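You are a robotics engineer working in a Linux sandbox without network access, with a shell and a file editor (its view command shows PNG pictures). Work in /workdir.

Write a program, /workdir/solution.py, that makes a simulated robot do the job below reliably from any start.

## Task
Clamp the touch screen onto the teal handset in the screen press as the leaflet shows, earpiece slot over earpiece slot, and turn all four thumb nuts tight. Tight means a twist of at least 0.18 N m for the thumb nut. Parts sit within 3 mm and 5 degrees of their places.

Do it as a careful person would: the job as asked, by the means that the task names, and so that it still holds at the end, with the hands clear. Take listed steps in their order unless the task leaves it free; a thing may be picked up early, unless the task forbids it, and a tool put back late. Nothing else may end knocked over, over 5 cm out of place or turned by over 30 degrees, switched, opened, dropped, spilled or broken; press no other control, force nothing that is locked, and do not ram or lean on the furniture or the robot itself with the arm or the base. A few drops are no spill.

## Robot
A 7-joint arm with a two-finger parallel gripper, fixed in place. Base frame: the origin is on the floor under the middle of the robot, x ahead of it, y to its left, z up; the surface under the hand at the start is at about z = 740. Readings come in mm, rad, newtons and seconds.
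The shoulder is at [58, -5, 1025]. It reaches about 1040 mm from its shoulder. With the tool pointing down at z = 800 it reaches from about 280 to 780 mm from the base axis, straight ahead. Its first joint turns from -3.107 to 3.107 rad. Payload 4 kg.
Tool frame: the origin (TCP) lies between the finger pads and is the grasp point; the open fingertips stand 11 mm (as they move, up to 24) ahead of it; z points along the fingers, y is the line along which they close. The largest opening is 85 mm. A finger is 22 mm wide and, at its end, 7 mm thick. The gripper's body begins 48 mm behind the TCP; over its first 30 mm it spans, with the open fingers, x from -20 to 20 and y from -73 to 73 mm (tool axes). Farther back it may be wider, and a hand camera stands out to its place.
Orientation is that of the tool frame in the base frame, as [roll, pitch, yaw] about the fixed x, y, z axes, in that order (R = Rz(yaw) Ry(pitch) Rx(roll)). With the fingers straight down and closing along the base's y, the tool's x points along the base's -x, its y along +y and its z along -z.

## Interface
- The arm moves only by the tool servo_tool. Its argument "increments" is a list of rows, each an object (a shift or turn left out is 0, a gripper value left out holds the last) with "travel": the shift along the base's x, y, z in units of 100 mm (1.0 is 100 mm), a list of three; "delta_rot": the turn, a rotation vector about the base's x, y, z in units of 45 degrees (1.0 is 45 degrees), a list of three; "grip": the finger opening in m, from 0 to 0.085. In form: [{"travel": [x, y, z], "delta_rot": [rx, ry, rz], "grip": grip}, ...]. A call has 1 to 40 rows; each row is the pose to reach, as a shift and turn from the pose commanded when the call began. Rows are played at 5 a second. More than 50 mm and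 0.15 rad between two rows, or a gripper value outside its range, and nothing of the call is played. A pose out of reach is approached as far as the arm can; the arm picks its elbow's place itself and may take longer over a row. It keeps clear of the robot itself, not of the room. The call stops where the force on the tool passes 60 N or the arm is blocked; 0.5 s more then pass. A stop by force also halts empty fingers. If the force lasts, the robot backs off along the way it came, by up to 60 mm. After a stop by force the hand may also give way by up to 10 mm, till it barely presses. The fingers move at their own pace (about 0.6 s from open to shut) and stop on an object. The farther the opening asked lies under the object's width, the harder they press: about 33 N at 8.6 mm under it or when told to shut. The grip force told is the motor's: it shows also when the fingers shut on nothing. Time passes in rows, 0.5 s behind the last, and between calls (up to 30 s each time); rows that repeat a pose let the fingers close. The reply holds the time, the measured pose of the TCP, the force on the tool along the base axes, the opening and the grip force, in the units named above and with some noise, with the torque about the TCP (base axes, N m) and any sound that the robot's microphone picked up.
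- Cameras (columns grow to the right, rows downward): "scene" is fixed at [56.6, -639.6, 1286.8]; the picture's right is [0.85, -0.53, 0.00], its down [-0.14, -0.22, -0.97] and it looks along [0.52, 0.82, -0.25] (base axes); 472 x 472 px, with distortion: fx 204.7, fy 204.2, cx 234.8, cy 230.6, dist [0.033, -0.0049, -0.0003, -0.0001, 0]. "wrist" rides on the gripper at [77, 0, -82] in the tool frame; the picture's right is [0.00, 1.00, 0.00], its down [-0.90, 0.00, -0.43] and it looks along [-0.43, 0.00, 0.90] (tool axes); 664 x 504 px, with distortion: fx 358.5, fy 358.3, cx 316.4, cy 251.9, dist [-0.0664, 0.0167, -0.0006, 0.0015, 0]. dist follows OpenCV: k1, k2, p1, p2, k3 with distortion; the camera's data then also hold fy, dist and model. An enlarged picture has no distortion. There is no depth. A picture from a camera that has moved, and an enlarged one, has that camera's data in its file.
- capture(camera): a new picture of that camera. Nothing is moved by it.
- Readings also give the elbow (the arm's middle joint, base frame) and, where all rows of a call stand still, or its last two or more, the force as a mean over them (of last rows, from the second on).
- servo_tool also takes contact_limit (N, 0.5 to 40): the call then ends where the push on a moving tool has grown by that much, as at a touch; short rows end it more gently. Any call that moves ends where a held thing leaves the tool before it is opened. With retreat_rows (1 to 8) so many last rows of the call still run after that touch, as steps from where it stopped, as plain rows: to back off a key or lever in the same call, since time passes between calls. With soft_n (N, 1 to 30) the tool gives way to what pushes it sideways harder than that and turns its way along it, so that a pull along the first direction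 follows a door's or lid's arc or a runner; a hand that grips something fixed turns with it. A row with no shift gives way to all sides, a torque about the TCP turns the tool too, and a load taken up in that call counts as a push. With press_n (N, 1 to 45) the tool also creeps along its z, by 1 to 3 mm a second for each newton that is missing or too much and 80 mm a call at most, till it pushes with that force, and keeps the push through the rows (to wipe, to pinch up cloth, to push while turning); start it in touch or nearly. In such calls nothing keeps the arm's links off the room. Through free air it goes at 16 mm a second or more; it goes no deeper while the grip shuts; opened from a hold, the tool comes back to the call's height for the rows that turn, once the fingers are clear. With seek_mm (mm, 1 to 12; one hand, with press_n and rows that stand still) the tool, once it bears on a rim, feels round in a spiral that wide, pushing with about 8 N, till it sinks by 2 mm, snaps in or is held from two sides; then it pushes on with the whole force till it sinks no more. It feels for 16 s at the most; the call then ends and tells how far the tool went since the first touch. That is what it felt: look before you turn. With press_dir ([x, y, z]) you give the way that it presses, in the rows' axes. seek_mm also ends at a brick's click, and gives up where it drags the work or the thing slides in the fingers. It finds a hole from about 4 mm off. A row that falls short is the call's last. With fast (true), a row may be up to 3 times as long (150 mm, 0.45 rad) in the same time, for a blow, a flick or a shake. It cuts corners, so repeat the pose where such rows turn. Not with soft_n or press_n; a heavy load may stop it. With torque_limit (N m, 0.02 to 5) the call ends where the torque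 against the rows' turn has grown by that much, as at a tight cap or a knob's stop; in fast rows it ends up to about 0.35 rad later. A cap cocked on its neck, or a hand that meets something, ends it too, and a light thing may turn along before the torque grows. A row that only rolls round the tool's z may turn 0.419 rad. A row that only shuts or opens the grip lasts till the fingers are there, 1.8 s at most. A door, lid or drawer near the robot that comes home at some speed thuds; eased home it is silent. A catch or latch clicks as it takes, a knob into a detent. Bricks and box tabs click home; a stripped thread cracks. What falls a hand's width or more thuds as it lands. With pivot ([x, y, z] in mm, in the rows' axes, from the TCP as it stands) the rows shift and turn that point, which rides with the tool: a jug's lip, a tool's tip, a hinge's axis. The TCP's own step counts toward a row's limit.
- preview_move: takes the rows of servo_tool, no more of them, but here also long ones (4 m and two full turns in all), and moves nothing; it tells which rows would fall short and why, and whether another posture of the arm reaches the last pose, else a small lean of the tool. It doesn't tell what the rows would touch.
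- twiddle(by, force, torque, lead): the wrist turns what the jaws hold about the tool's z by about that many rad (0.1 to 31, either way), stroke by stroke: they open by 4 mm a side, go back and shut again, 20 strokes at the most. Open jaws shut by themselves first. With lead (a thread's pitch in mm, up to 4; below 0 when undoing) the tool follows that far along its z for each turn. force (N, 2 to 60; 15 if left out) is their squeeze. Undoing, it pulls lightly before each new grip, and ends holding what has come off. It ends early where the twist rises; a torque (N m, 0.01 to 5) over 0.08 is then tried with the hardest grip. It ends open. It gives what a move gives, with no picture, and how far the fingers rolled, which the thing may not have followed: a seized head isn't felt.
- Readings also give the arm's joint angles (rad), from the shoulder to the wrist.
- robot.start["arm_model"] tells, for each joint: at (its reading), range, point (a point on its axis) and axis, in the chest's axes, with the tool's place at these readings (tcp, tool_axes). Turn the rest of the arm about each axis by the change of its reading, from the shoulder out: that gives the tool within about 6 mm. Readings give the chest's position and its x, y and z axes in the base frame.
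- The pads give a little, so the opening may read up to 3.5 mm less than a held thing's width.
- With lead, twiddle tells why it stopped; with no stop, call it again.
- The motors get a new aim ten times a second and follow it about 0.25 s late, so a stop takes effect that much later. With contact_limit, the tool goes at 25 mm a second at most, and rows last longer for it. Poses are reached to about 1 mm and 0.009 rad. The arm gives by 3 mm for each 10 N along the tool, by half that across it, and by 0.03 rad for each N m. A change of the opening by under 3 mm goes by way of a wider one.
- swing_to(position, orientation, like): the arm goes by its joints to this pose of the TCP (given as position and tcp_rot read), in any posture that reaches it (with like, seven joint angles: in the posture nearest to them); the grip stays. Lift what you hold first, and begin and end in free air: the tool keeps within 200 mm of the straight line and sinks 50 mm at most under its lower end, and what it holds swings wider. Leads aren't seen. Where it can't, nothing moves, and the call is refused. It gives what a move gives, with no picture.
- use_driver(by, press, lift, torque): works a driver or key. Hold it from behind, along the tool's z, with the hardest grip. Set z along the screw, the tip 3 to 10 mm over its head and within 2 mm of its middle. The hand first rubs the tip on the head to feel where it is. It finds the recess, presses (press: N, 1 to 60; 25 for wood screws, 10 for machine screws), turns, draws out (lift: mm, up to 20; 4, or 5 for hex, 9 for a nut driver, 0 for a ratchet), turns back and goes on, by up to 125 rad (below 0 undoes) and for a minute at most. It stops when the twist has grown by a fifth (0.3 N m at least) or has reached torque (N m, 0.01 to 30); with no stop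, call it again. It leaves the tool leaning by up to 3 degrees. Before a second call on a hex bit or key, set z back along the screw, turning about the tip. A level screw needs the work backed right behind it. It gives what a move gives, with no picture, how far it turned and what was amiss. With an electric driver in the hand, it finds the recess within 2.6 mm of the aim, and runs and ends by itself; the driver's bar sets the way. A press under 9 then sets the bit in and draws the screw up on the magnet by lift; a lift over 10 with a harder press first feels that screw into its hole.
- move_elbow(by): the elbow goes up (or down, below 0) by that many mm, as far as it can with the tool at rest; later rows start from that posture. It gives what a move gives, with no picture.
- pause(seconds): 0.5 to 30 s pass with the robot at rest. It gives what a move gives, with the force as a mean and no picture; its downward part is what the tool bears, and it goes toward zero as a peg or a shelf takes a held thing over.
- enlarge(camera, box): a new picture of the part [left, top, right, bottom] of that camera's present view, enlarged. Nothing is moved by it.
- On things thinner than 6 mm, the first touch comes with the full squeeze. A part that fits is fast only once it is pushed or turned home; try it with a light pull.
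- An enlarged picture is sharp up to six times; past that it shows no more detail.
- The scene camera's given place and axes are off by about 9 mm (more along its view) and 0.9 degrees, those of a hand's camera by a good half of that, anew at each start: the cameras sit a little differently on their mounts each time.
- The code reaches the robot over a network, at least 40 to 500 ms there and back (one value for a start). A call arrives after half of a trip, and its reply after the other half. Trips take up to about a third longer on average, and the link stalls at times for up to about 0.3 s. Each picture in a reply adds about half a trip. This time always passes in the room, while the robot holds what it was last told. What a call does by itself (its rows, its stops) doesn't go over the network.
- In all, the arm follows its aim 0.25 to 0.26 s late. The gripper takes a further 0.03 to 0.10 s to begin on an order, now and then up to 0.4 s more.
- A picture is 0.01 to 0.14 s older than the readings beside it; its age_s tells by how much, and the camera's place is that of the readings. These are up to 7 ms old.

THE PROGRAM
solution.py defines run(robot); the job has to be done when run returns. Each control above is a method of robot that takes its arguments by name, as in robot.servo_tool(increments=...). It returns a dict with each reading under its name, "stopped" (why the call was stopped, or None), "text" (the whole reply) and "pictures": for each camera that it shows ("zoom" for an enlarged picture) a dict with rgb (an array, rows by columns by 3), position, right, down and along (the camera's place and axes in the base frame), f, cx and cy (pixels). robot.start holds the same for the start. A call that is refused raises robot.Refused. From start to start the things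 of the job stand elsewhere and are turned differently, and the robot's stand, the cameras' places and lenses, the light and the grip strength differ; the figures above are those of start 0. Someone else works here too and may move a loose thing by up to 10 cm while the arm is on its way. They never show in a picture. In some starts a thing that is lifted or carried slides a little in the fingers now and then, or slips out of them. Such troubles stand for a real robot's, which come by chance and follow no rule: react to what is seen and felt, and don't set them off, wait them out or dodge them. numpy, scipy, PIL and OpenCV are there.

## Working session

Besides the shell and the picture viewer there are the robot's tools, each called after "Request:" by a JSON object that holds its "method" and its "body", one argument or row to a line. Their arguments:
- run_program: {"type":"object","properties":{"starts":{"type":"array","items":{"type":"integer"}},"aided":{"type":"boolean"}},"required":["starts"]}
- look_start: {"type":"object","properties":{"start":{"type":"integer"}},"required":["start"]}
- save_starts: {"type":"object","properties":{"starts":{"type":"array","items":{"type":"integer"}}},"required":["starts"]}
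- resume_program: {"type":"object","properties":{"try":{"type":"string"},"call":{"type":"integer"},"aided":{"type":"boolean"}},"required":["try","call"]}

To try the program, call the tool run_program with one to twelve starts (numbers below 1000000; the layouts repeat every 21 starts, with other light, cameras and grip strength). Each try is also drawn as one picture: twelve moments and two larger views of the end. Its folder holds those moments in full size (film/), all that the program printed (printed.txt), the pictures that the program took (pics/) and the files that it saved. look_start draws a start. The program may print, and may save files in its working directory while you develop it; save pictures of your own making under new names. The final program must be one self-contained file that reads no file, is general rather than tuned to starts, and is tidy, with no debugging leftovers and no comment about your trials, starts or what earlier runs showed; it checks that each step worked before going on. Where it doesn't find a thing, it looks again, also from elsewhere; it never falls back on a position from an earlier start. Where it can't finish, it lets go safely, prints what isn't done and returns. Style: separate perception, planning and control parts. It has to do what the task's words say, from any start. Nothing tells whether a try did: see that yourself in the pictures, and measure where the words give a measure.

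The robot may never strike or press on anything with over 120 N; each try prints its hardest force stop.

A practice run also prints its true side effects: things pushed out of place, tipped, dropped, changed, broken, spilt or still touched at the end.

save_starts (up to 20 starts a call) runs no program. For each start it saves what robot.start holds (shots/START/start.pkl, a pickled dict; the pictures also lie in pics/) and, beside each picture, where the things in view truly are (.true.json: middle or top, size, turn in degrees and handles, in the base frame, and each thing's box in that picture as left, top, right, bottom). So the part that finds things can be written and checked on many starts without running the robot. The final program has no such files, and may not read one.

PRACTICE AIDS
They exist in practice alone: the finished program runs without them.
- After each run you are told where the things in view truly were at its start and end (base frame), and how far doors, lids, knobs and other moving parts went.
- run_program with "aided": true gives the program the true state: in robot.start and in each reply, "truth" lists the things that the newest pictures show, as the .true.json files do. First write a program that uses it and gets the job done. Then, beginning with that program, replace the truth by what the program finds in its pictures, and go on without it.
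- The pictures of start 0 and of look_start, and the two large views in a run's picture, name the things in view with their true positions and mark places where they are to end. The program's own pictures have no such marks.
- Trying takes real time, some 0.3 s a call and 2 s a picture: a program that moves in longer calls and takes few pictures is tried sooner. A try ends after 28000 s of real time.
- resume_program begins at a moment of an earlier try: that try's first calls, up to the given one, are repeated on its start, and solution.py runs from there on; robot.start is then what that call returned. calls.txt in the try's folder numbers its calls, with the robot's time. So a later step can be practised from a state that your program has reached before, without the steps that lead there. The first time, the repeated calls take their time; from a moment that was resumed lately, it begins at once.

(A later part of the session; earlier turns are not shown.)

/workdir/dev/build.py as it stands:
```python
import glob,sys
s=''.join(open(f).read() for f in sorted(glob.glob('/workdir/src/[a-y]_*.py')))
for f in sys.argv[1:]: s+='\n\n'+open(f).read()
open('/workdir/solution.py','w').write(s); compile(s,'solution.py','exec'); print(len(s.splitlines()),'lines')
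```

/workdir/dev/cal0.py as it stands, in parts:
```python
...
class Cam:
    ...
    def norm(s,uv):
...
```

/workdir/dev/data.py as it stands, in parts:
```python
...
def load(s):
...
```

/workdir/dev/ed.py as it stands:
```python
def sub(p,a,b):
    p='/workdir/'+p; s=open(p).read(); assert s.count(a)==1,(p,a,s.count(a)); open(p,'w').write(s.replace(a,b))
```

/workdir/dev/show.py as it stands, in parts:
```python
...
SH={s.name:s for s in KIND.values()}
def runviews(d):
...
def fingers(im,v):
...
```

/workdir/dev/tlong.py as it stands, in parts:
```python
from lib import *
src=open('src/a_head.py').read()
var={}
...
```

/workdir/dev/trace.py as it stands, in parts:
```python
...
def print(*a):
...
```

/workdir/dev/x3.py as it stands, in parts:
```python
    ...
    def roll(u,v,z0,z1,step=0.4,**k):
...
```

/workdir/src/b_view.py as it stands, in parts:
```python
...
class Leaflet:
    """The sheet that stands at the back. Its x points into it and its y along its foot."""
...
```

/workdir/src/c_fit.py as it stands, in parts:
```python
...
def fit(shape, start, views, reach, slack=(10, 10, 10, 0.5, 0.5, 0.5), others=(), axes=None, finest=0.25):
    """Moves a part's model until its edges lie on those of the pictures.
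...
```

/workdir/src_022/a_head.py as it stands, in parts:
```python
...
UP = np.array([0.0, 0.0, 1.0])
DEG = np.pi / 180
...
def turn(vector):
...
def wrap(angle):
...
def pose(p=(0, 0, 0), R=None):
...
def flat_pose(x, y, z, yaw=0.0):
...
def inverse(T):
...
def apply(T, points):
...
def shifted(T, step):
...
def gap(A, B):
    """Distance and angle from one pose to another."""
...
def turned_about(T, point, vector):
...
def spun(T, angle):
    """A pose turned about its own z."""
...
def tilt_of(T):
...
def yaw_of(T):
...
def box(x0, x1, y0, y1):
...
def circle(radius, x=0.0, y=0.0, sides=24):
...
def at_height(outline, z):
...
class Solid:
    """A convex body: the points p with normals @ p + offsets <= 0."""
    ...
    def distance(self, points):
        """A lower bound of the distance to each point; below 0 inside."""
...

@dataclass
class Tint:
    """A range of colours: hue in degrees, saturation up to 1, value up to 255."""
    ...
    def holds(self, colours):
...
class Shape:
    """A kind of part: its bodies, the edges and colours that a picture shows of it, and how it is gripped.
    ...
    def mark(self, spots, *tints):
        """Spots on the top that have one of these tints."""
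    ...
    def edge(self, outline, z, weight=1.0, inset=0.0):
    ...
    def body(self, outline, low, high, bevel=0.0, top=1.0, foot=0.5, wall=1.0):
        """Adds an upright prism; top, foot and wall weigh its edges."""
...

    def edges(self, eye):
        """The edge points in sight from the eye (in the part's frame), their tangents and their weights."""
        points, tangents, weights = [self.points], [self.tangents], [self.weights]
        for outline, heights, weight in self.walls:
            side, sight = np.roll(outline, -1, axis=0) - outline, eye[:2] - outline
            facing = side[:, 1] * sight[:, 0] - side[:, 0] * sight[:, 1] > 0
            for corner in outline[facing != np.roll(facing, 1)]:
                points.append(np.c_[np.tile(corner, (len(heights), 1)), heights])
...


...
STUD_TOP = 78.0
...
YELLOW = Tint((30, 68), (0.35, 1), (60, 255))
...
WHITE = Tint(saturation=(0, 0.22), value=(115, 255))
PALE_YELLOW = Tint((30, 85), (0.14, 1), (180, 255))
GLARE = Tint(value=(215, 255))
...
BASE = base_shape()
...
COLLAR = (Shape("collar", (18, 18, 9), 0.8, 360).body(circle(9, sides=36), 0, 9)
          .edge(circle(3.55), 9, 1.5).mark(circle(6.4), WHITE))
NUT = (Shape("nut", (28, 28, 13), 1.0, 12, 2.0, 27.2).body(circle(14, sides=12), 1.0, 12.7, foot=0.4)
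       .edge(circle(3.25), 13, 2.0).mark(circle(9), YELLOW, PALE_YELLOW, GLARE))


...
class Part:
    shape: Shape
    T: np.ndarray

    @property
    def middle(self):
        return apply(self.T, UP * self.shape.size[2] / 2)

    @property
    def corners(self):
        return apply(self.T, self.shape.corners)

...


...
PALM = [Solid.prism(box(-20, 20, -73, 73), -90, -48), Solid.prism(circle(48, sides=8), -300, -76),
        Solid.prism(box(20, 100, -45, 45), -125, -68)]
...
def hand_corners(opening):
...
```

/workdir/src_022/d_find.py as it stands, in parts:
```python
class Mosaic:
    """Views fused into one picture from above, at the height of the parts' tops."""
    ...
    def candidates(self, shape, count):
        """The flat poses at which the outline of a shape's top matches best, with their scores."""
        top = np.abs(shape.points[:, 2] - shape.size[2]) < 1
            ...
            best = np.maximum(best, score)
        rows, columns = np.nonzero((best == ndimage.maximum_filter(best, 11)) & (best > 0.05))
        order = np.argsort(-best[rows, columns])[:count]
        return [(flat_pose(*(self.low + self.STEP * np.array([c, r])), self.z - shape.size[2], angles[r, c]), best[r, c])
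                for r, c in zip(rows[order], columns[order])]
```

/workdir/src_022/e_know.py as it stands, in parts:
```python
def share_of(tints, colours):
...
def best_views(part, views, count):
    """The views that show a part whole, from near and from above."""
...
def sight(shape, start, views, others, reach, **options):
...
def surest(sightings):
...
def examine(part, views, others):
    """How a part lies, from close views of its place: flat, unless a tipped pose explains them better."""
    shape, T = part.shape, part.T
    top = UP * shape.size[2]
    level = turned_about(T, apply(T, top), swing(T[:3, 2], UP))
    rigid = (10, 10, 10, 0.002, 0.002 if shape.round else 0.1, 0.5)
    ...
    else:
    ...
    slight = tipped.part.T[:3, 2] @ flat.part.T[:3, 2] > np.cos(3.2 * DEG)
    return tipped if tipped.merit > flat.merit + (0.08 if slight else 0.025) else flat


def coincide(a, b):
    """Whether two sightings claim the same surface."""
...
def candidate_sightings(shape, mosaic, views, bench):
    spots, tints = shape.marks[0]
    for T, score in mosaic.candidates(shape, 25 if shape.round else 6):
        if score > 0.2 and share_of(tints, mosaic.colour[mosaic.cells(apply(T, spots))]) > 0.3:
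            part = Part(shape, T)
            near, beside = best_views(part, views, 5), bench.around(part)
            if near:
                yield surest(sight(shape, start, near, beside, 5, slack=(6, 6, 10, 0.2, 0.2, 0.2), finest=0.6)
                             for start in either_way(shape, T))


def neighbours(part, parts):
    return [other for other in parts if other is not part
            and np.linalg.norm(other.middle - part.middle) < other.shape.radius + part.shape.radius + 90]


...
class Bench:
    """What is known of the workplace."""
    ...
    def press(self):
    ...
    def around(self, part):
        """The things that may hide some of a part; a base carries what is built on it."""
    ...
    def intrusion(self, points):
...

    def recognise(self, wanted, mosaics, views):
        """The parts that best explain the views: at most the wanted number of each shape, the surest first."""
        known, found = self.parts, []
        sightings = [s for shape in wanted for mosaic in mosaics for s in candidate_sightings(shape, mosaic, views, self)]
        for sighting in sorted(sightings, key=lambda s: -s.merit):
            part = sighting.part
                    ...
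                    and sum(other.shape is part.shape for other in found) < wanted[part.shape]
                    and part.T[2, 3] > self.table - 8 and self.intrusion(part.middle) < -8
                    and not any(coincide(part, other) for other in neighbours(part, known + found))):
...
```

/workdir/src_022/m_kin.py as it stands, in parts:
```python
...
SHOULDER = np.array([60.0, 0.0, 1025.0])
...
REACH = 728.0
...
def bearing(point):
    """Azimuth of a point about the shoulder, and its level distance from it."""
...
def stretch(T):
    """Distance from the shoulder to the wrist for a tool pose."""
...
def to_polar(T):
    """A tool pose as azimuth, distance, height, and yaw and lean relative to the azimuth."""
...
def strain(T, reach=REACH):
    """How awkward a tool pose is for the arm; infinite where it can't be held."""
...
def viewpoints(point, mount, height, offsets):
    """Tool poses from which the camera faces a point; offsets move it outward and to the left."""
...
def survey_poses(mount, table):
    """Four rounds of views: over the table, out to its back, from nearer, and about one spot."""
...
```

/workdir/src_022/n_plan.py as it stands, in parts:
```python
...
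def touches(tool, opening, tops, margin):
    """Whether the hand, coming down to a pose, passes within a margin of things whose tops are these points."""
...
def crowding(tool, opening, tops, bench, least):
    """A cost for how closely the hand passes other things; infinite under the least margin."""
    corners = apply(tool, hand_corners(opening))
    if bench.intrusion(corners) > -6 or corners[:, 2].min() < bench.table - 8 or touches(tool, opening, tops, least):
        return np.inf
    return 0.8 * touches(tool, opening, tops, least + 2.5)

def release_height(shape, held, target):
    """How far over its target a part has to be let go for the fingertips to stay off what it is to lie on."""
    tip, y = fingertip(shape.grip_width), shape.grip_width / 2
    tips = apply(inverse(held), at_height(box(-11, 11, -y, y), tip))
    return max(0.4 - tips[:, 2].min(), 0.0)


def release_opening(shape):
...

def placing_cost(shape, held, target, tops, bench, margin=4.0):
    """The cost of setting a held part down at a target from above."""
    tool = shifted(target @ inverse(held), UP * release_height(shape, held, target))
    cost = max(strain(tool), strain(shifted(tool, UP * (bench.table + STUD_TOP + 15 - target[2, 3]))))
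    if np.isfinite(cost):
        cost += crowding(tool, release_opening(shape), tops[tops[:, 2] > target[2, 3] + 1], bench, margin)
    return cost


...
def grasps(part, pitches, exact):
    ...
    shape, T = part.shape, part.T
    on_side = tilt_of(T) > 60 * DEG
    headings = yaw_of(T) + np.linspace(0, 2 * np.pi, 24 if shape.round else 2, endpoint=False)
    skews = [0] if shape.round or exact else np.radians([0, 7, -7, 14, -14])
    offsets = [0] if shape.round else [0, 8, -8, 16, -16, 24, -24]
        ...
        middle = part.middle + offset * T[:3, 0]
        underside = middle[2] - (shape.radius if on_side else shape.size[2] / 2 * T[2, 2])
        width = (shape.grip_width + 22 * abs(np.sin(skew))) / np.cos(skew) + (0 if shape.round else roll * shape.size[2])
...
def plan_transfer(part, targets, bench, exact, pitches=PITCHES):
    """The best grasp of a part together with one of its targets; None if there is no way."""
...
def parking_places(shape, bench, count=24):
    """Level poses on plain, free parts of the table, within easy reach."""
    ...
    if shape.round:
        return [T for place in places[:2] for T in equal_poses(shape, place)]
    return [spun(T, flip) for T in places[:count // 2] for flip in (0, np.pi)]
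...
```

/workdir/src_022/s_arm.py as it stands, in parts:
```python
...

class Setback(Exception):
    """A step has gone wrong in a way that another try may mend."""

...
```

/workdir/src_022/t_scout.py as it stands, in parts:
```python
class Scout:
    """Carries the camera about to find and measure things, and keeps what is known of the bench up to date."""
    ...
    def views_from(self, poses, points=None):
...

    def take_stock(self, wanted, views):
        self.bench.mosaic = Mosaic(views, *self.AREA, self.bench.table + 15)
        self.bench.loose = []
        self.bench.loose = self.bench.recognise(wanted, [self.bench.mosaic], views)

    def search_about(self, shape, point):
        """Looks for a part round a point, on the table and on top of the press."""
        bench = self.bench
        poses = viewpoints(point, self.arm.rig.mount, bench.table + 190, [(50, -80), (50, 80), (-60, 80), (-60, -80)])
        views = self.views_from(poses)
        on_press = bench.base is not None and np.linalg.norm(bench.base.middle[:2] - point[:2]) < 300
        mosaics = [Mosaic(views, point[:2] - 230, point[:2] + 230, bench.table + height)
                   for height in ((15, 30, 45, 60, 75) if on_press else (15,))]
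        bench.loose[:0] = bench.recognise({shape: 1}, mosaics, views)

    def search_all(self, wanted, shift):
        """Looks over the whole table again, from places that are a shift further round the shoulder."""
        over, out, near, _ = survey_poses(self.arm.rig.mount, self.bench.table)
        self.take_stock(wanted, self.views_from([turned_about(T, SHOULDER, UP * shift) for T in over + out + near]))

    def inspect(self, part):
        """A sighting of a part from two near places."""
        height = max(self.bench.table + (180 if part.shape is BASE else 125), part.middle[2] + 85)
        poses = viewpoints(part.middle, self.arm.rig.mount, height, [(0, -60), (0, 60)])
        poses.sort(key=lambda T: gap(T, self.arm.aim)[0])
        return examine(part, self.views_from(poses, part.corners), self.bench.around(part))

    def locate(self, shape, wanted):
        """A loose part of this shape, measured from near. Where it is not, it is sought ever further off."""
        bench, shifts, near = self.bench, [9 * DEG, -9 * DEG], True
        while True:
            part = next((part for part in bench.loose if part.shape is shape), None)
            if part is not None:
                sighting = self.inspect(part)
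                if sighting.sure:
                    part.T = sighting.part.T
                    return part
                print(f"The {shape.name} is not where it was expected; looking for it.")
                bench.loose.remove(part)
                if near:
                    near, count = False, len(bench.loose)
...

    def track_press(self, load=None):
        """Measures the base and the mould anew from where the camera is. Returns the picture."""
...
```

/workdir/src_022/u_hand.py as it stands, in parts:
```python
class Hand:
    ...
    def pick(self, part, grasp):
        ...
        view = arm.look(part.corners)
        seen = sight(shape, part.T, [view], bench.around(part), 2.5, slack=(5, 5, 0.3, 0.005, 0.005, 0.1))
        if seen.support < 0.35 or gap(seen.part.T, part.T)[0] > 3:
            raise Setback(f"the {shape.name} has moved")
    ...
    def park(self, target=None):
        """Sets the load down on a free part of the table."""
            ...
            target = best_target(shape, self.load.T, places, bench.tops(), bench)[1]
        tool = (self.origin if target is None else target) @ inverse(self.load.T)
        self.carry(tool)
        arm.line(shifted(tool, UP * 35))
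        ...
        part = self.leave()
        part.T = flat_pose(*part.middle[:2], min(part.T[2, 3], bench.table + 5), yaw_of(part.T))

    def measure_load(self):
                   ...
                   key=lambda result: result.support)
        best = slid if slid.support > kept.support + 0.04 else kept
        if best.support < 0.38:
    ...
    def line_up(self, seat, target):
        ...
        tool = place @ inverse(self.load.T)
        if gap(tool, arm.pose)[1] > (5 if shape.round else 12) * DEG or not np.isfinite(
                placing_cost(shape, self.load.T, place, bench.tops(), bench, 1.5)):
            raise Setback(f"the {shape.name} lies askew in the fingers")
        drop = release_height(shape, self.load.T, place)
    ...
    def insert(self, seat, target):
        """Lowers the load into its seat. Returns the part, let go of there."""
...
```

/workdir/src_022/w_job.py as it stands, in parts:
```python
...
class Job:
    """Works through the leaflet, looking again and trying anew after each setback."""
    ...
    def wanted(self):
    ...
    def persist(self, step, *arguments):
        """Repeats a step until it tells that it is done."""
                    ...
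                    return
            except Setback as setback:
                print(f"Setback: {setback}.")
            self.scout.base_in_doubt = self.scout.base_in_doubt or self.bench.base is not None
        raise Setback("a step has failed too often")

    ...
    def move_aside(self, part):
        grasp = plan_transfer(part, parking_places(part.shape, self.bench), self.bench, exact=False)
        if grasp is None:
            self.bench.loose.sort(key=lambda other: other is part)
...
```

```bash
cd /workdir/dev; export OMP_NUM_THREADS=1; cat > e1.py <<'E'
from ed import sub
sub('src/a_head.py','''          .edge(circle(3.55), 9, 1.5).mark(circle(6.4), WHITE))
NUT = (Shape("nut", (28, 28, 13), 1.0, 12, 2.0, 27.2).body(circle(14, sides=12), 1.0, 12.7, foot=0.4)
       .edge(circle(3.25), 13, 2.0).mark(circle(9), YELLOW, PALE_YELLOW, GLARE))
''','''          .edge(circle(3.55), 9, 1.5).edge(circle(3.55), 0, 1.5).mark(circle(6.4), WHITE))
NUT = (Shape("nut", (28, 28, 13), 1.0, 12, 2.0, 27.2).body(circle(14, sides=12), 4.2, 12.7)
       .body(circle(7), 0, 4.2, top=0, foot=1.0).edge(circle(3.25), 13, 2.0).edge(circle(3.25), 0, 2.0)
       .mark(circle(9), YELLOW, PALE_YELLOW, GLARE))
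OVERTURNED = pose(UP * 16.9, turn([np.pi, 0, 0]))  # a nut with its head in the same place and its hub on the other side
''')
sub('src/a_head.py','''    def edges(self, eye):''','''    def on_rim(self, T):
        """The pose of a round part that stands on its rim at a level pose, with its top towards -x."""
        return T @ pose(UP * self.radius, turn([0, -np.pi / 2, 0])) @ pose(-UP * self.size[2] / 2)

    def edges(self, eye):''')
sub('src/d_find.py','''        rows, columns = np.nonzero((best == ndimage.maximum_filter(best, 11)) & (best > 0.05))
        order = np.argsort(-best[rows, columns])[:count]
        return [(flat_pose(*(self.low + self.STEP * np.array([c, r])), self.z - shape.size[2], angles[r, c]), best[r, c])
                for r, c in zip(rows[order], columns[order])]
''','''        return [flat_pose(*place, self.z - shape.size[2], angles[cell]) for cell, place in self.peaks(best, 0.2, count)]

    def blobs(self, shape, count):
        """The places where a patch of a round part's size and colour stands out from all round it."""
        blur = 0.25 * shape.radius / self.STEP
        tinted = np.any([tint.holds(self.colour) for tint in shape.marks[0][1]], axis=0).reshape(self.seen.shape)
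        level = cv2.GaussianBlur(np.log(self.colour + 25), (0, 0), blur)
        steps = np.rint(circle(1.6 * shape.radius / self.STEP, sides=8)).astype(int)
        contrasts = [np.linalg.norm(level - np.roll(level, step, axis=(0, 1)), axis=2) for step in steps]
        score = np.sort(contrasts, axis=0)[1] * cv2.GaussianBlur(np.float32(tinted & self.seen), (0, 0), blur)
        return [place for _, place in self.peaks(score, 0.06, count)]

    def peaks(self, score, least, count):
        """The cells and places of the highest peaks of a score."""
        cells = np.argwhere((score == ndimage.maximum_filter(score, 11)) & (score > least))
        cells = cells[np.argsort(-score[tuple(cells.T)])[:count]]
        return [(tuple(cell), self.low + self.STEP * cell[::-1]) for cell in cells]
''')
sub('src/d_find.py','matches best, with their scores.','matches best.')
sub('src/e_know.py','''    for T, score in mosaic.candidates(shape, 25 if shape.round else 6):
        if score > 0.2 and share_of(tints,''','''    for T in mosaic.candidates(shape, 25 if shape.round else 6):
        if share_of(tints,''')
sub('src/e_know.py','''def neighbours(part, parts):''','''def fallen_sightings(shape, mosaic, views, bench):
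    """Sightings of a round part on its rim, at patches of its colour that no known part explains."""
    yaws = np.arange(0, 360 if shape is NUT else 180, 30) * DEG
    for place in mosaic.blobs(shape, 8) if shape.round else []:
        starts = [shape.on_rim(flat_pose(*place, mosaic.z - shape.radius - 2, yaw)) for yaw in yaws]
        part = Part(shape, starts[0])
        near, beside = best_views(part, views, 5), bench.around(part)
        if near and not any(coincide(part, other) for other in beside):
            rough = surest(sight(shape, start, near[:3], beside, 4, slack=(8, 8, 8, 0.2, 0.2, 0.2), finest=1.4)
                           for start in starts)
            yield sight(shape, rough.part.T, near, beside, 2, finest=0.6)


def neighbours(part, parts):''')
sub('src/e_know.py','''        sightings = [s for shape in wanted for mosaic in mosaics for s in candidate_sightings(shape, mosaic, views, self)]
''','''        searches = itertools.product((candidate_sightings, fallen_sightings), wanted, mosaics)
        sightings = [sighting for search, shape, mosaic in searches for sighting in search(shape, mosaic, views, self)]
''')
sub('src/e_know.py','''    shape, T = part.shape, part.T
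    top = UP * shape.size[2]
''','''    shape, top = part.shape, UP * part.shape.size[2]
    T = part.T @ OVERTURNED if shape is NUT and part.T[2, 2] < 0 else part.T
''')
sub('src/e_know.py','''    return tipped if tipped.merit > flat.merit + (0.08 if slight else 0.025) else flat
''','''    best = tipped if tipped.merit > flat.merit + (0.08 if slight else 0.025) else flat
    if shape is NUT:
        best = surest([best] + [sight(NUT, other.part.T @ OVERTURNED, views, others, 1.5) for other in (flat, tipped)])
    return best
''')
# planning
sub('src/n_plan.py','''    if bench.intrusion(corners) > -6 or corners[:, 2].min() < bench.table - 8 or touches(tool, opening, tops, least):
        return np.inf
''','''    palm = min(apply(tool, solid.corners)[:, 2].min() for solid in PALM)
    if bench.intrusion(corners) > -6 or palm < bench.table + 22 or touches(tool, opening, tops, least):
        return np.inf
''')
sub('src/n_plan.py','''    tips = apply(inverse(held), at_height(box(-11, 11, -y, y), tip))
    return max(0.4 - tips[:, 2].min(), 0.0)
''','''    tips = apply(target @ inverse(held), at_height(box(-11, 11, -y, y), tip))
    return max(Part(shape, target).bottom + 0.4 - tips[:, 2].min(), 0.0)
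''')
sub('src/n_plan.py','''def placing_cost(shape, held, target, tops, bench, margin=4.0):
    """The cost of setting a held part down at a target from above."""
    tool = shifted(target @ inverse(held), UP * release_height(shape, held, target))
    cost = max(strain(tool), strain(shifted(tool, UP * (bench.table + STUD_TOP + 15 - target[2, 3]))))
    if np.isfinite(cost):
        cost += crowding(tool, release_opening(shape), tops[tops[:, 2] > target[2, 3] + 1], bench, margin)
    return cost
''','''def placing_cost(shape, held, target, tops, bench):
    """The cost of setting a held part down at a target from above."""
    tool, bottom = shifted(target @ inverse(held), UP * release_height(shape, held, target)), Part(shape, target).bottom
    cost = max(strain(tool), strain(shifted(tool, UP * (bench.table + STUD_TOP + 15 - bottom))))
    if np.isfinite(cost):
        cost += crowding(tool, release_opening(shape), tops[tops[:, 2] > bottom + 1], bench, 4.0)
    return cost


def can_place(shape, held, target, bench):
    """Whether a planned placing is still possible with the part as it now lies in the fingers."""
    tool, opening = shifted(target @ inverse(held), UP * release_height(shape, held, target)), release_opening(shape)
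    tops = bench.tops()
    return (stretch(tool) < REACH + 5 and bench.intrusion(apply(tool, hand_corners(opening))) < 0
            and not touches(tool, opening, tops[tops[:, 2] > target[2, 3] + 1], 1.5))
''')
sub('src/a_head.py','''    @property
    def skin(self):''','''    @property
    def bottom(self):
        return self.corners[:, 2].min()

    @property
    def skin(self):''')
sub('src/n_plan.py','''    on_side = tilt_of(T) > 60 * DEG
    headings = yaw_of(T) + np.linspace(0, 2 * np.pi, 24 if shape.round else 2, endpoint=False)
''','''    level = abs(T[2, 2])
    first = np.arctan2(T[1, 2], T[0, 2]) if shape.round and level < 0.98 else yaw_of(T)
    headings = first + np.linspace(0, 2 * np.pi, 24 if shape.round else 2, endpoint=False)
''')
sub('src/n_plan.py','(shape.radius if on_side else shape.size[2] / 2 * T[2, 2])','(shape.size[1] / 2 if level < 0.5 else shape.size[2] / 2 * level)')
sub('src/n_plan.py','for place in places[:2] for T','for place in places[:12:3] for T')
sub('src/n_plan.py','''@dataclass
class Stroke:''','''def rim_places(shape, places):
    """Poses on the rim at the places, from which a second grasp can set a round part upright."""
    rims = [shape.on_rim(T) for T in places if abs(wrap(yaw_of(T) - bearing(T[:3, 3])[0])) < 80 * DEG]
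    return [spun(T, flip) for T in rims for flip in (0, np.pi)]


@dataclass
class Stroke:''')
sub('src/w_job.py','''        grasp = plan_transfer(part, parking_places(part.shape, self.bench), self.bench, exact=False)
''','''        """Sets a part down level on a free place. A round one that can't be righted at once goes on its rim."""
        places = parking_places(part.shape, self.bench)
        grasp = plan_transfer(part, places, self.bench, exact=False)
        if grasp is None and part.shape.round and tilt_of(part.T) > 45 * DEG:
            grasp = plan_transfer(part, rim_places(part.shape, places), self.bench, exact=False)
''')
sub('src/u_hand.py','''        tool = (self.origin if target is None else target) @ inverse(self.load.T)
''','''        target = self.origin if target is None else target
        tool = shifted(target @ inverse(self.load.T), UP * release_height(shape, self.load.T, target))
''')
sub('src/u_hand.py','''        part.T = flat_pose(*part.middle[:2], min(part.T[2, 3], bench.table + 5), yaw_of(part.T))
''','''        part.T = shifted(part.T, -UP * max(part.bottom - bench.table - 3, 0))
''')
sub('src/u_hand.py','''        if gap(tool, arm.pose)[1] > (5 if shape.round else 12) * DEG or not np.isfinite(
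                placing_cost(shape, self.load.T, place, bench.tops(), bench, 1.5)):
''','''        if gap(tool, arm.pose)[1] > (5 if shape.round else 12) * DEG or not can_place(shape, self.load.T, place, bench):
''')
sub('src/u_hand.py','kept.support + 0.04','kept.support + 0.06')
sub('src/u_hand.py','''        seen = sight(shape, part.T, [view], bench.around(part), 2.5, slack=(5, 5, 0.3, 0.005, 0.005, 0.1))
        if seen.support < 0.35 or gap(seen.part.T, part.T)[0] > 3:''','''        seen = fit(shape, part.T, [view], 2.5, (5, 5, 0.3, 0.005, 0.005, 0.1), bench.around(part), axes=np.eye(3))
        if seen.support < 0.35 or gap(seen.T, part.T)[0] > 3:''')
# search
sub('src/s_arm.py','''class Setback(Exception):
''','''class Failure(Exception):
    """The job can't be finished."""


class Setback(Failure):
''')
sub('src/t_scout.py','''        bench, shifts, near = self.bench, [9 * DEG, -9 * DEG], True
        while True:
            part = next((part for part in bench.loose if part.shape is shape), None)
            if part is not None:
                sighting = self.inspect(part)
                if sighting.sure:
                    part.T = sighting.part.T
                    return part
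''','''        bench, shifts, near = self.bench, [14, -14, 4, -9, 9], True
        while True:
            suspects = [part for part in bench.loose if part.shape is shape]
            if suspects:
                part = suspects[0]
                sighting = self.inspect(part)
                if sighting.sure:
                    part.T = sighting.part.T
                    bench.loose = [other for other in bench.loose if other not in suspects[wanted[shape]:]]
                    return part
''')
sub('src/t_scout.py','''                if near:
                    near, count = False, len(bench.loose)
                    self.search_about(shape, part.middle)
                    if len(bench.loose) > count:
                        continue
            if not shifts:
                raise Setback(f"the {shape.name} can't be found")
            self.search_all(wanted, shifts.pop())
''','''                if near:
                    near = False
                    self.search_about(shape, part.middle)
            elif shifts:
                self.search_all({**wanted, shape: wanted[shape] + 2}, shifts.pop() * DEG)
            else:
                raise Failure(f"the {shape.name} can't be found")
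''')
sub('src/w_job.py','raise Setback("a step has failed too often")','raise Failure("a step has failed too often")')
sub('src/w_job.py','''    except Setback as setback:
        print(f"Stopping: {setback}.")''','''    except Failure as failure:
        print(f"Stopping: {failure}.")''')
E
python3 e1.py; cd ..; cat > dev/t1.py <<'E'
from show import *
d='runs/022_start27'; V=runviews(d); S=pickle.load(open(d+'/states.pkl','rb'))
for v in V: v.rig=V[0].rig
def bench_of(st):
    A=np.array; P=lambda L:[Part(SH[n],A(T)) for n,T in L]
    return Bench(st['table'],Leaflet(A(st['leaf'][0]),st['leaf'][1]),None,Part(BASE,A(st['base'])),P(st['loose']),P(st['built']),[],Solid(st['plan']))
print([k for k in S if k>560])
b=bench_of(S[573]); b.loose=b.loose[1:]; W=V[157:161]; pt=np.array([535,294.])
t=time.process_time(); ms=[Mosaic(W,pt-230,pt+230,b.table+h) for h in (15,30,45,60,75)]
for s in fallen_sightings(NUT,ms[0],W,b): print(s.part.middle,s.part.T[:3,2],'%.2f %.2f'%(s.support,s.likeness))
print([(p.middle,tilt_of(p.T)/DEG) for p in b.recognise({NUT:3},ms,W)],time.process_time()-t)
b=bench_of(S[max(S)]); b.loose=[]
idx=[i for i,v in enumerate(V) if 'search_all' in v.tag]
for k in (1,2):
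    W=[V[i] for i in idx[19*k:19*k+19]]; t=time.process_time(); m=Mosaic(W,*Scout.AREA,b.table+15); b.mosaic=m
    for s in fallen_sightings(NUT,m,W,b): print(s.part.middle,s.part.T[:3,2],'%.2f %.2f'%(s.support,s.likeness))
    r=b.recognise({NUT:3},[m],W); print([(p.middle,tilt_of(p.T)/DEG) for p in r],time.process_time()-t)
p=r[0]; b.loose=[p]; t=time.process_time(); pl=parking_places(NUT,b)
for tg in (pl,rim_places(NUT,pl)):
    g=plan_transfer(p,tg,b,exact=False); K=(1/DEG,1,1,1/DEG,1/DEG,1/DEG)
    print(g and (to_polar(g.tool)*K,to_polar(g.target@inverse(g.held))*K,g.cost,release_height(NUT,g.held,g.target)),time.process_time()-t)
E
python3 dev/t1.py
```

```text
[573, 669, 711, 815, 926, 1034, 1143, 1253, 1359, 1469, 1580, 1692]
[605.86 300.35 758.56] [-0.81  0.59 -0.02] 0.45 0.50
[327.51  74.62 751.46] [-0.56  0.82 -0.11] 0.15 0.75
[(array([406.71, 420.36, 811.07]), np.float64(63.693460935282715)), (array([518.43, 494.87, 816.45]), np.float64(62.47513811942842)), (array([397.01, 425.5 , 790.85]), np.float64(65.10993317189981))] 23.031796112000002
[165.87 238.11 757.46] [-0.99 -0.13  0.01] 0.40 0.45
[605.54 300.91 756.27] [ 0.67 -0.74  0.11] 0.25 0.52
[248.19 182.92 754.82] [-0.65  0.64 -0.41] 0.19 0.60
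[622.3  629.07 756.5 ] [0.02 0.98 0.19] 0.20 0.39
[ 390.88 -302.62  753.33] [ 0.83 -0.56 -0.06] 0.11 0.50
[(array([165.87, 238.11, 757.46]), np.float64(89.40885730329475))] 13.282027444999997
[606.02 300.29 758.03] [-0.8   0.6  -0.04] 0.50 0.42
[ 463.02 -179.02  758.77] [ 0.67 -0.74 -0.09] 0.29 0.30
[168.47 230.82 757.17] [-1.   -0.08  0.03] 0.51 0.38
[283.86 138.31 749.94] [-0.7   0.72  0.01] 0.25 0.79
[(array([606.02, 300.29, 758.03]), np.float64(92.568039998161)), (array([168.47, 230.82, 757.17]), np.float64(88.31344063839181)), (array([283.86, 138.31, 749.94]), np.float64(89.67968171557355))] 10.673892757000004
(array([ 29.96, 617.59, 767.44, -66.54, -55.04, -23.89]), array([ 28.02, 548.7 , 760.14,  29.48, -16.03,  28.35]), np.float64(6.395093797736536), np.float64(6.650009916034378)) 1.2993276559999956
(array([ 28.81, 623.15, 769.81, -65.39,   0.  ,   0.  ]), array([ 25.  , 540.53, 766.2 ,   0.  ,   0.  ,   2.57]), np.float64(0.0398379660871652), 0.0) 1.3487532239999993
```

```bash
cd /workdir/dev; export OMP_NUM_THREADS=1; cat > e1.py <<'E'
from ed import sub
sub('src/a_head.py','''PALE_YELLOW = ''','''DARK_YELLOW = Tint((35, 65), (0.45, 1), (25, 60))
PALE_YELLOW = ''')
sub('src/a_head.py','YELLOW, PALE_YELLOW, GLARE','YELLOW, DARK_YELLOW, PALE_YELLOW, GLARE')
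sub('src/e_know.py','''        if near and not any(coincide(part, other) for other in beside):
            rough = surest(sight(shape, start, near[:3], beside, 4, slack=(8, 8, 8, 0.2, 0.2, 0.2), finest=1.4)
                           for start in starts)
            yield sight(shape, rough.part.T, near, beside, 2, finest=0.6)
''','''        if len(near) > 1 and bench.near_work(part) and not any(coincide(part, other) for other in beside):
            rough = [fit(shape, start, near[:3], 4, (8, 8, 8, 0.2, 0.2, 0.2), beside, finest=1.4) for start in starts]
            yield surest(sight(shape, result.T, near, beside, 1.6, finest=0.6)
                         for result in sorted(rough, key=lambda result: -result.support)[:3])
''')
sub('src/e_know.py','''    def recognise(self''','''    def near_work(self, part):
        return self.intrusion(part.middle) < -8 and (self.floor_plan is None or self.floor_plan.distance(part.middle) < 130)

    def recognise(self''')
sub('src/e_know.py','self.table - 8 and self.intrusion(part.middle) < -8','self.table - 8 and self.near_work(part)')
s=open('../src/t_scout.py').read()
a=s.index('    def take_stock'); b=s.index('    def track_press')
s=s[:a]+'''    def take_stock(self, wanted, views):
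        self.bench.mosaic = Mosaic(views, *self.AREA, self.bench.table + 15)
        self.bench.loose = []
        self.bench.loose = self.bench.recognise(wanted, [self.bench.mosaic], views)

    def search_about(self, shape, point):
        """What looks like a part of this shape round a point, on the table and on top of the press."""
        bench = self.bench
        poses = viewpoints(point, self.arm.rig.mount, bench.table + 190, [(50, -80), (50, 80), (-60, 80), (-60, -80)])
        views = self.views_from(poses)
        on_press = bench.base is not None and np.linalg.norm(bench.base.middle[:2] - point[:2]) < 300
        mosaics = [Mosaic(views, point[:2] - 230, point[:2] + 230, bench.table + height)
                   for height in ((15, 30, 45, 60, 75) if on_press else (15,))]
        return bench.recognise({shape: 4}, mosaics, views)

    def search_all(self, shape, wanted, shift):
        """Takes stock anew, from places a shift further round the shoulder. Returns what looks like this shape."""
        bench = self.bench
        over, out, near, _ = survey_poses(self.arm.rig.mount, bench.table)
        views = self.views_from([turned_about(T, SHOULDER, UP * shift) for T in over + out + near])
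        self.take_stock({**wanted, shape: wanted[shape] + 3}, views)
        found = [part for part in bench.loose if part.shape is shape]
        bench.loose = [part for part in bench.loose if part.shape is not shape]
        return found

    def suspects(self, shape, wanted):
        """Where a loose part of this shape may be: where one was seen, then round there, then anywhere."""
        bench = self.bench
        for part in [part for part in bench.loose if part.shape is shape]:
            bench.loose.remove(part)
            yield part
            print(f"The {shape.name} is not where it was expected; looking for it.")
            yield from self.search_about(shape, part.middle)
        for shift in (9, -9, 4, -14, 14):
            yield from self.search_all(shape, wanted, shift * DEG)
            if bench.base is not None:
                yield from self.search_about(shape, bench.base.middle)

    def inspect(self, part):
        """A sighting of a part from two near places."""
        height = max(self.bench.table + (180 if part.shape is BASE else 125), part.middle[2] + 85)
        poses = viewpoints(part.middle, self.arm.rig.mount, height, [(0, -60), (0, 60)])
        poses.sort(key=lambda T: gap(T, self.arm.aim)[0])
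        return examine(part, self.views_from(poses, part.corners), self.bench.around(part))

    def locate(self, shape, wanted):
        """A loose part of this shape, measured from near."""
        for part in self.suspects(shape, wanted):
            sighting = self.inspect(part)
            if sighting.sure and not any(coincide(sighting.part, other) for other in self.bench.press
                                         if other.shape is shape):
                self.bench.loose.insert(0, sighting.part)
                return sighting.part
        raise Failure(f"the {shape.name} can't be found")

    def locate_base(self, wanted):
        bench = self.bench
        if bench.base is not None:
            bench.loose.insert(0, bench.base)
            bench.base = None
        bench.base, self.base_in_doubt = self.locate(BASE, {**wanted, BASE: 1}), False
        bench.loose.remove(bench.base)

'''+s[b:]
open('../src/t_scout.py','w').write(s)
E
python3 e1.py; cd ..; sed -i 's/NUT:3/NUT:4/' dev/t1.py; python3 dev/t1.py
```

```text
[573, 669, 711, 815, 926, 1034, 1143, 1253, 1359, 1469, 1580, 1692]
[605.89 300.35 758.54] [-0.8   0.59 -0.02] 0.45 0.81
[328.52  75.03 754.94] [-0.83  0.5  -0.25] 0.17 0.62
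[(array([408.17, 433.78, 790.32]), np.float64(65.01928928811955)), (array([605.87, 300.3 , 758.54]), np.float64(91.29632920336664)), (array([370.38, 458.93, 788.56]), np.float64(96.10334394713342)), (array([403.51, 423.47, 809.38]), np.float64(9.895955428966126))] 22.783037399
[165.87 238.1  757.45] [-0.99 -0.13  0.01] 0.40 0.55
[605.76 300.57 758.83] [-0.8   0.6  -0.02] 0.51 0.82
[248.57 185.57 758.82] [ 0.69 -0.62  0.38] 0.15 0.68
[(array([605.76, 300.57, 758.83]), np.float64(90.95108682623425)), (array([165.87, 238.1 , 757.45]), np.float64(89.40529979293726))] 10.893331639000003
[606.04 300.33 758.12] [-0.8   0.6  -0.05] 0.50 0.92
[154.87 240.27 724.04] [ 1.    0.05 -0.  ] 0.29 0.62
[(array([606.04, 300.33, 758.12]), np.float64(92.59642950998244))] 9.832777106999998
(array([ 29.96, 617.63, 767.54, -66.55, -55.04, -23.88]), array([ 25.74, 547.13, 760.14,  44.26, -22.75,  23.35]), np.float64(6.397002189980448), np.float64(6.653222994102521)) 1.3550795590000035
(array([ 28.81, 623.19, 769.9 , -65.39,   0.  ,   0.  ]), array([ 25.  , 540.53, 766.2 ,   0.  ,  -0.  ,   2.6 ]), np.float64(0.040031718287033065), 0.0) 1.3993740630000033
```

```bash
cd /workdir/dev; export OMP_NUM_THREADS=1; cat > e1.py <<'E'
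from ed import sub
sub('src/e_know.py','''    def near_work(self, part):
        return self.intrusion(part.middle) < -8 and (self.floor_plan is None or self.floor_plan.distance(part.middle) < 130)
''','''    def has_room(self, part):
        """Whether a part can be where it seems to be: about the work, and not in the table, leaflet or press."""
        sunk = any(solid.distance(apply(inverse(other.T), part.corners)).min() < -3
                   for other in self.press for solid in other.shape.solids)
        astray = self.floor_plan is not None and self.floor_plan.distance(part.middle) > 130
        return not sunk and not astray and part.bottom > self.table - 8 and self.intrusion(part.middle) < -8
''')
sub('src/e_know.py','''                    and part.T[2, 3] > self.table - 8 and self.near_work(part)
''','''                    and self.has_room(part)
''')
sub('src/e_know.py','len(near) > 1 and bench.near_work(part) and not','len(near) > 1 and not')
E
python3 e1.py; cd ..; python3 dev/t1.py | grep -v "^\[[0-9]"; cat > dev/exp_fall.py <<'E'
def _work(j):
    b,sc,h=j.bench,j.scout,j.hand
    j.persist(j.get_ready); j.persist(lambda:True)
    def put(shape,targets):
        def step():
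            p=sc.locate(shape,j.wanted); g=plan_transfer(p,targets(parking_places(shape,b)),b,exact=False)
            if g is None: print('no plan'); return True
            h.pick(p,g); h.park(g.target); return True
        j.persist(step)
    def forget(shape):
        p=b.loose[0]; print('left at',p.middle,p.T[:3,2]); p.T=flat_pose(p.middle[0]+30,p.middle[1]-30,b.table)
    def right(shape):
        def step():
            p=sc.locate(shape,j.wanted); print('found',shape.name,p.middle,p.T[:3,2])
            if tilt_of(p.T)<7*DEG: return True
            j.move_aside(p)
        j.persist(step)
    anyrim=lambda sh:lambda P:[spun(sh.on_rim(T),f) for T in P for f in (0,np.pi)]
    put(COLLAR,anyrim(COLLAR)); forget(COLLAR); right(COLLAR)
    put(NUT,anyrim(NUT)); put(NUT,lambda P:[T@pose(UP*13,turn([np.pi,0,0])) for T in P]); forget(NUT); right(NUT)
Job.work=_work
E
python3 dev/build.py dev/trace.py dev/exp_fall.py
```

```text
[(array([605.87, 300.3 , 758.54]), np.float64(91.29632920336664)), (array([370.38, 458.93, 788.56]), np.float64(96.10334394713342)), (array([403.51, 423.47, 809.38]), np.float64(9.895955428966126)), (array([514.54, 503.75, 806.68]), np.float64(8.435146021248114))] 20.7058885
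[(array([605.76, 300.57, 758.83]), np.float64(90.95108682623425)), (array([165.87, 238.1 , 757.45]), np.float64(89.40529979293726))] 11.772041086000002
[(array([606.04, 300.33, 758.12]), np.float64(92.59642950998244))] 8.688021427999999
(array([ 29.96, 617.63, 767.54, -66.55, -55.04, -23.88]), array([ 25.74, 547.13, 760.14,  44.26, -22.75,  23.35]), np.float64(6.397002189980448), np.float64(6.653222994102521)) 1.3658473429999987
(array([ 28.81, 623.19, 769.9 , -65.39,   0.  ,   0.  ]), array([ 25.  , 540.53, 766.2 ,   0.  ,  -0.  ,   2.6 ]), np.float64(0.040031718287033065), 0.0) 1.4105903060000031
2108 lines
```

Request:
{"method": "run_program", "body": {
  "starts": [5,9,16,18],
  "aided": true
}}

```text
start 5: the program ran to its end; ended at 462 s after 220 calls; force stops 0; side effects: none; picture: runs/023_start5/film.png
truly, at the start (base frame, mm): press base middle [330.0, 514.0, 779.0], turned 150.0 degrees; alignment mould middle [658.0, 261.0, 759.0], turned -161.0 degrees; glued teal handset middle [77.0, 616.0, 756.0], turned -43.0 degrees; touch screen middle [21.0, 555.0, 754.0], turned -43.0 degrees; silicone pad middle [190.0, 738.0, 756.0], turned -43.0 degrees; pressure plate middle [134.0, 677.0, 758.0], turned -43.0 degrees; clamp bar middle [325.0, 149.0, 746.0], turned -133.0 degrees; clamp bar middle [144.0, 411.0, 746.0], turned 175.0 degrees; nylon collar middle [469.0, 51.0, 748.0], turned -7.0 degrees; nylon collar middle [390.0, 316.0, 749.0], turned 18.0 degrees; nylon collar middle [481.0, 293.0, 749.0], turned -69.0 degrees; nylon collar middle [319.0, 237.0, 749.0], turned 102.0 degrees; thumb nut middle [548.0, 388.0, 751.0], turned -132.0 degrees; thumb nut middle [418.0, 351.0, 751.0], turned 142.0 degrees;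 thumb nut middle [287.0, 338.0, 746.0], turned -169.0 degrees; thumb nut middle [537.0, 69.0, 746.0], turned 84.0 degrees
truly, at the end (base frame, mm): press base middle [330.0, 514.0, 779.0], turned 150.0 degrees; alignment mould middle [658.0, 261.0, 759.0], turned -161.0 degrees; glued teal handset middle [77.0, 616.0, 756.0], turned -43.0 degrees; touch screen middle [21.0, 555.0, 754.0], turned -43.0 degrees; silicone pad middle [190.0, 738.0, 756.0], turned -43.0 degrees; pressure plate middle [134.0, 677.0, 758.0], turned -43.0 degrees; clamp bar middle [325.0, 149.0, 746.0], turned -133.0 degrees; clamp bar middle [144.0, 411.0, 746.0], turned 175.0 degrees; nylon collar middle [469.0, 51.0, 748.0], turned -7.0 degrees; nylon collar middle [410.0, 267.0, 749.0], turned 135.0 degrees; nylon collar middle [481.0, 293.0, 749.0], turned -69.0 degrees; nylon collar middle [319.0, 237.0, 749.0], turned 102.0 degrees; thumb nut middle [548.0, 388.0, 751.0], turned -132.0 degrees; thumb nut middle [490.0, 361.0, 751.0], turned 143.0 degrees; thumb nut middle [287.0, 338.0, 746.0], turned -169.0 degrees; thumb nut middle [537.0, 69.0, 746.0], turned 84.0 degrees
157 left at [484.53 176.5  752.53] [-0.13  0.99  0.  ]
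165 The collar is not where it was expected; looking for it.
185 found collar [484.68 176.52 753.69] [ 0.1 -1.  -0. ]
226 found collar [410.07 267.35 750.09] [0. 0. 1.]
299 left at [488.5  359.8  749.75] [ 0. -0. -1.]
308 The nut is not where it was expected; looking for it.
353 found nut [489.25 359.45 752.66] [ 0.  0. -1.]
407 found nut [486.01 177.44 757.7 ] [ 0.15 -0.99  0.  ]
457 found nut [489.69 361.34 751.77] [0. 0. 1.]
462 Not done: the mould on its pins, the handset in the mould, the screen in the mould, the pad in the mould, the plate in the mould, clamp bar 1, clamp bar 2, collar 1, collar 2, collar 3, collar 4, nut 1, nut 2, nut 3, nut 4, tightening the nuts.

start 9: the program ran to its end; ended at 406 s after 193 calls; force stops 0; side effects: none; picture: runs/023_start9/film.png
truly, at the start (base frame, mm): press base middle [403.0, 377.0, 779.0], turned 44.0 degrees; alignment mould middle [805.0, 323.0, 758.0], turned -32.0 degrees; glued teal handset middle [210.0, 618.0, 756.0], turned -44.0 degrees; touch screen middle [152.0, 559.0, 754.0], turned -44.0 degrees; silicone pad middle [326.0, 737.0, 756.0], turned -44.0 degrees; pressure plate middle [268.0, 678.0, 758.0], turned -44.0 degrees; clamp bar middle [537.0, 290.0, 751.0], turned -45.0 degrees; clamp bar middle [505.0, 145.0, 749.0], turned -135.0 degrees; nylon collar middle [549.0, 358.0, 744.0], turned 156.0 degrees; nylon collar middle [393.0, 212.0, 744.0], turned 136.0 degrees; nylon collar middle [638.0, 418.0, 749.0], turned 54.0 degrees; nylon collar middle [657.0, 16.0, 744.0], turned 22.0 degrees; thumb nut middle [610.0, 295.0, 751.0], turned 170.0 degrees; thumb nut middle [684.0, 202.0, 751.0], turned 84.0 degrees; thumb nut middle [742.0, 176.0, 749.0],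 turned 170.0 degrees; thumb nut middle [610.0, 547.0, 746.0], turned -92.0 degrees
truly, at the end (base frame, mm): press base middle [403.0, 377.0, 779.0], turned 44.0 degrees; alignment mould middle [805.0, 323.0, 758.0], turned -32.0 degrees; glued teal handset middle [210.0, 618.0, 756.0], turned -44.0 degrees; touch screen middle [152.0, 559.0, 754.0], turned -44.0 degrees; silicone pad middle [326.0, 737.0, 756.0], turned -44.0 degrees; pressure plate middle [268.0, 678.0, 758.0], turned -44.0 degrees; clamp bar middle [537.0, 290.0, 751.0], turned -45.0 degrees; clamp bar middle [505.0, 145.0, 749.0], turned -135.0 degrees; nylon collar middle [393.0, 212.0, 744.0], turned 136.0 degrees; thumb nut middle [295.0, 490.0, 746.0], turned -18.0 degrees; thumb nut middle [610.0, 547.0, 746.0], turned -92.0 degrees; layer parts board middle [234.0, 643.0, 746.0], turned -44.0 degrees
157 left at [558.99 206.89 752.31] [ 0.61 -0.79  0.  ]
165 The collar is not where it was expected; looking for it.
188 found collar [638.39 417.16 749.6 ] [ 0.   -0.02  1.  ]
272 left at [620.09 150.16 749.57] [ 0.  0. -1.]
280 The nut is not where it was expected; looking for it.
305 found nut [620.77 149.77 751.9 ] [ 0.  0. -1.]
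350 The nut is not where it was expected; looking for it.
401 found nut [295.76 489.52 746.93] [0. 0. 1.]
406 Not done: the mould on its pins, the handset in the mould, the screen in the mould, the pad in the mould, the plate in the mould, clamp bar 1, clamp bar 2, collar 1, collar 2, collar 3, collar 4, nut 1, nut 2, nut 3, nut 4, tightening the nuts.

start 16: the program ran to its end; ended at 497 s after 244 calls; force stops 0; side effects: none; picture: runs/023_start16/film.png
truly, at the start (base frame, mm): press base middle [404.0, 475.0, 779.0], turned -71.0 degrees; alignment mould middle [646.0, 335.0, 759.0], turned -45.0 degrees; glued teal handset middle [144.0, 623.0, 756.0], turned -48.0 degrees; touch screen middle [82.0, 568.0, 754.0], turned -48.0 degrees; silicone pad middle [267.0, 735.0, 756.0], turned -48.0 degrees; pressure plate middle [205.0, 679.0, 758.0], turned -48.0 degrees; clamp bar middle [458.0, 246.0, 751.0], turned -65.0 degrees; clamp bar middle [249.0, 367.0, 746.0], turned 38.0 degrees; nylon collar middle [392.0, 291.0, 744.0], turned 9.0 degrees; nylon collar middle [626.0, 245.0, 749.0], turned 152.0 degrees; nylon collar middle [665.0, 64.0, 744.0], turned 4.0 degrees; nylon collar middle [675.0, 422.0, 744.0], turned 56.0 degrees; thumb nut middle [335.0, 297.0, 746.0], turned 146.0 degrees; thumb nut middle [614.0, 483.0, 746.0], turned -65.0 degrees; thumb nut middle [515.0, 175.0, 751.0], turned -135.0 degrees; thumb nut middle [731.0, 250.0, 751.0], turned 3.0 degrees
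truly, at the end (base frame, mm): press base middle [404.0, 475.0, 779.0], turned -71.0 degrees; alignment mould middle [646.0, 335.0, 759.0], turned -45.0 degrees; glued teal handset middle [144.0, 623.0, 756.0], turned -48.0 degrees; touch screen middle [82.0, 568.0, 754.0], turned -48.0 degrees; silicone pad middle [267.0, 735.0, 756.0], turned -48.0 degrees; pressure plate middle [205.0, 679.0, 758.0], turned -48.0 degrees; clamp bar middle [458.0, 246.0, 751.0], turned -65.0 degrees; clamp bar middle [249.0, 367.0, 746.0], turned 38.0 degrees; nylon collar middle [266.0, 501.0, 744.0], turned 89.0 degrees; nylon collar middle [626.0, 245.0, 749.0], turned 152.0 degrees; nylon collar middle [665.0, 64.0, 744.0], turned 4.0 degrees; nylon collar middle [675.0, 422.0, 744.0], turned 56.0 degrees; thumb nut middle [335.0, 297.0, 746.0], turned 146.0 degrees; thumb nut middle [614.0, 483.0, 746.0], turned -65.0 degrees; thumb nut middle [577.0, 213.0, 751.0], turned 158.0 degrees; thumb nut middle [731.0, 250.0, 751.0], turned 3.0 degrees
173 left at [561.91 288.63 752.09] [-0.71  0.71  0.  ]
183 The collar is not where it was expected; looking for it.
212 found collar [560.61 287.55 753.4 ] [-0.69  0.72 -0.  ]
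259 found collar [265.46 500.33 744.73] [-0.  0.  1.]
337 left at [562.82 292.86 749.3 ] [ 0. -0. -1.]
345 The nut is not where it was expected; looking for it.
388 found nut [561.86 292.71 751.79] [ 0.01  0.   -1.  ]
444 found nut [593.11 167.67 757.47] [ 0.05 -1.    0.  ]
491 found nut [576.36 212.99 751.69] [ 0. -0.  1.]
497 Not done: the mould on its pins, the handset in the mould, the screen in the mould, the pad in the mould, the plate in the mould, clamp bar 1, clamp bar 2, collar 1, collar 2, collar 3, collar 4, nut 1, nut 2, nut 3, nut 4, tightening the nuts.

start 18: the program ran to its end; ended at 409 s after 189 calls; force stops 0; side effects: none; picture: runs/023_start18/film.png
truly, at the start (base frame, mm): press base middle [459.0, 449.0, 779.0], turned -139.0 degrees; alignment mould middle [696.0, 200.0, 759.0], turned -100.0 degrees; glued teal handset middle [158.0, 535.0, 756.0], turned -41.0 degrees; touch screen middle [103.0, 472.0, 754.0], turned -41.0 degrees; silicone pad middle [267.0, 660.0, 756.0], turned -41.0 degrees; pressure plate middle [212.0, 598.0, 758.0], turned -41.0 degrees; clamp bar middle [593.0, 395.0, 748.0], turned -59.0 degrees; clamp bar middle [267.0, 272.0, 746.0], turned -174.0 degrees; nylon collar middle [433.0, 167.0, 749.0], turned -157.0 degrees; nylon collar middle [575.0, 101.0, 749.0], turned -124.0 degrees; nylon collar middle [423.0, 286.0, 744.0], turned -97.0 degrees; nylon collar middle [445.0, 123.0, 749.0], turned 125.0 degrees; thumb nut middle [446.0, 251.0, 749.0], turned 133.0 degrees; thumb nut middle [557.0, -15.0, 747.0], turned -101.0 degrees; thumb nut middle [375.0, 162.0, 751.0], turned -131.0 degrees; thumb nut middle [710.0, 34.0, 746.0], turned -175.0 degrees
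truly, at the end (base frame, mm): press base middle [459.0, 449.0, 779.0], turned -139.0 degrees; alignment mould middle [696.0, 200.0, 759.0], turned -100.0 degrees; glued teal handset middle [158.0, 535.0, 756.0], turned -41.0 degrees; touch screen middle [103.0, 472.0, 754.0], turned -41.0 degrees; silicone pad middle [267.0, 660.0, 756.0], turned -41.0 degrees; pressure plate middle [212.0, 598.0, 758.0], turned -41.0 degrees; clamp bar middle [593.0, 395.0, 748.0], turned -59.0 degrees; clamp bar middle [267.0, 272.0, 746.0], turned -174.0 degrees; nylon collar middle [433.0, 167.0, 749.0], turned -157.0 degrees; nylon collar middle [530.0, 170.0, 749.0], turned -108.0 degrees; nylon collar middle [423.0, 286.0, 744.0], turned -97.0 degrees; nylon collar middle [445.0, 123.0, 749.0], turned 125.0 degrees; thumb nut middle [446.0, 251.0, 749.0], turned 133.0 degrees; thumb nut middle [557.0, -15.0, 747.0], turned -102.0 degrees; thumb nut middle [379.0, 556.0, 746.0], turned 30.0 degrees; thumb nut middle [710.0, 34.0, 746.0], turned -175.0 degrees
168 left at [566.68 235.86 752.24] [-0.17  0.99  0.  ]
178 The collar is not where it was expected; looking for it.
206 found collar [564.01 236.48 753.98] [ 0.16 -0.99 -0.  ]
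254 found collar [529.15 170.12 749.29] [0. 0. 1.]
301 no plan
301 left at [549.54 285.21 758.15] [ 0.71 -0.7  -0.01]
311 The nut is not where it was expected; looking for it.
357 found nut [549.48 285.16 758.19] [ 0.71 -0.7  -0.01]
404 found nut [378.87 556.3  746.36] [ 0. -0.  1.]
409 Not done: the mould on its pins, the handset in the mould, the screen in the mould, the pad in the mould, the plate in the mould, clamp bar 1, clamp bar 2, collar 1, collar 2, collar 3, collar 4, nut 1, nut 2, nut 3, nut 4, tightening the nuts.
```

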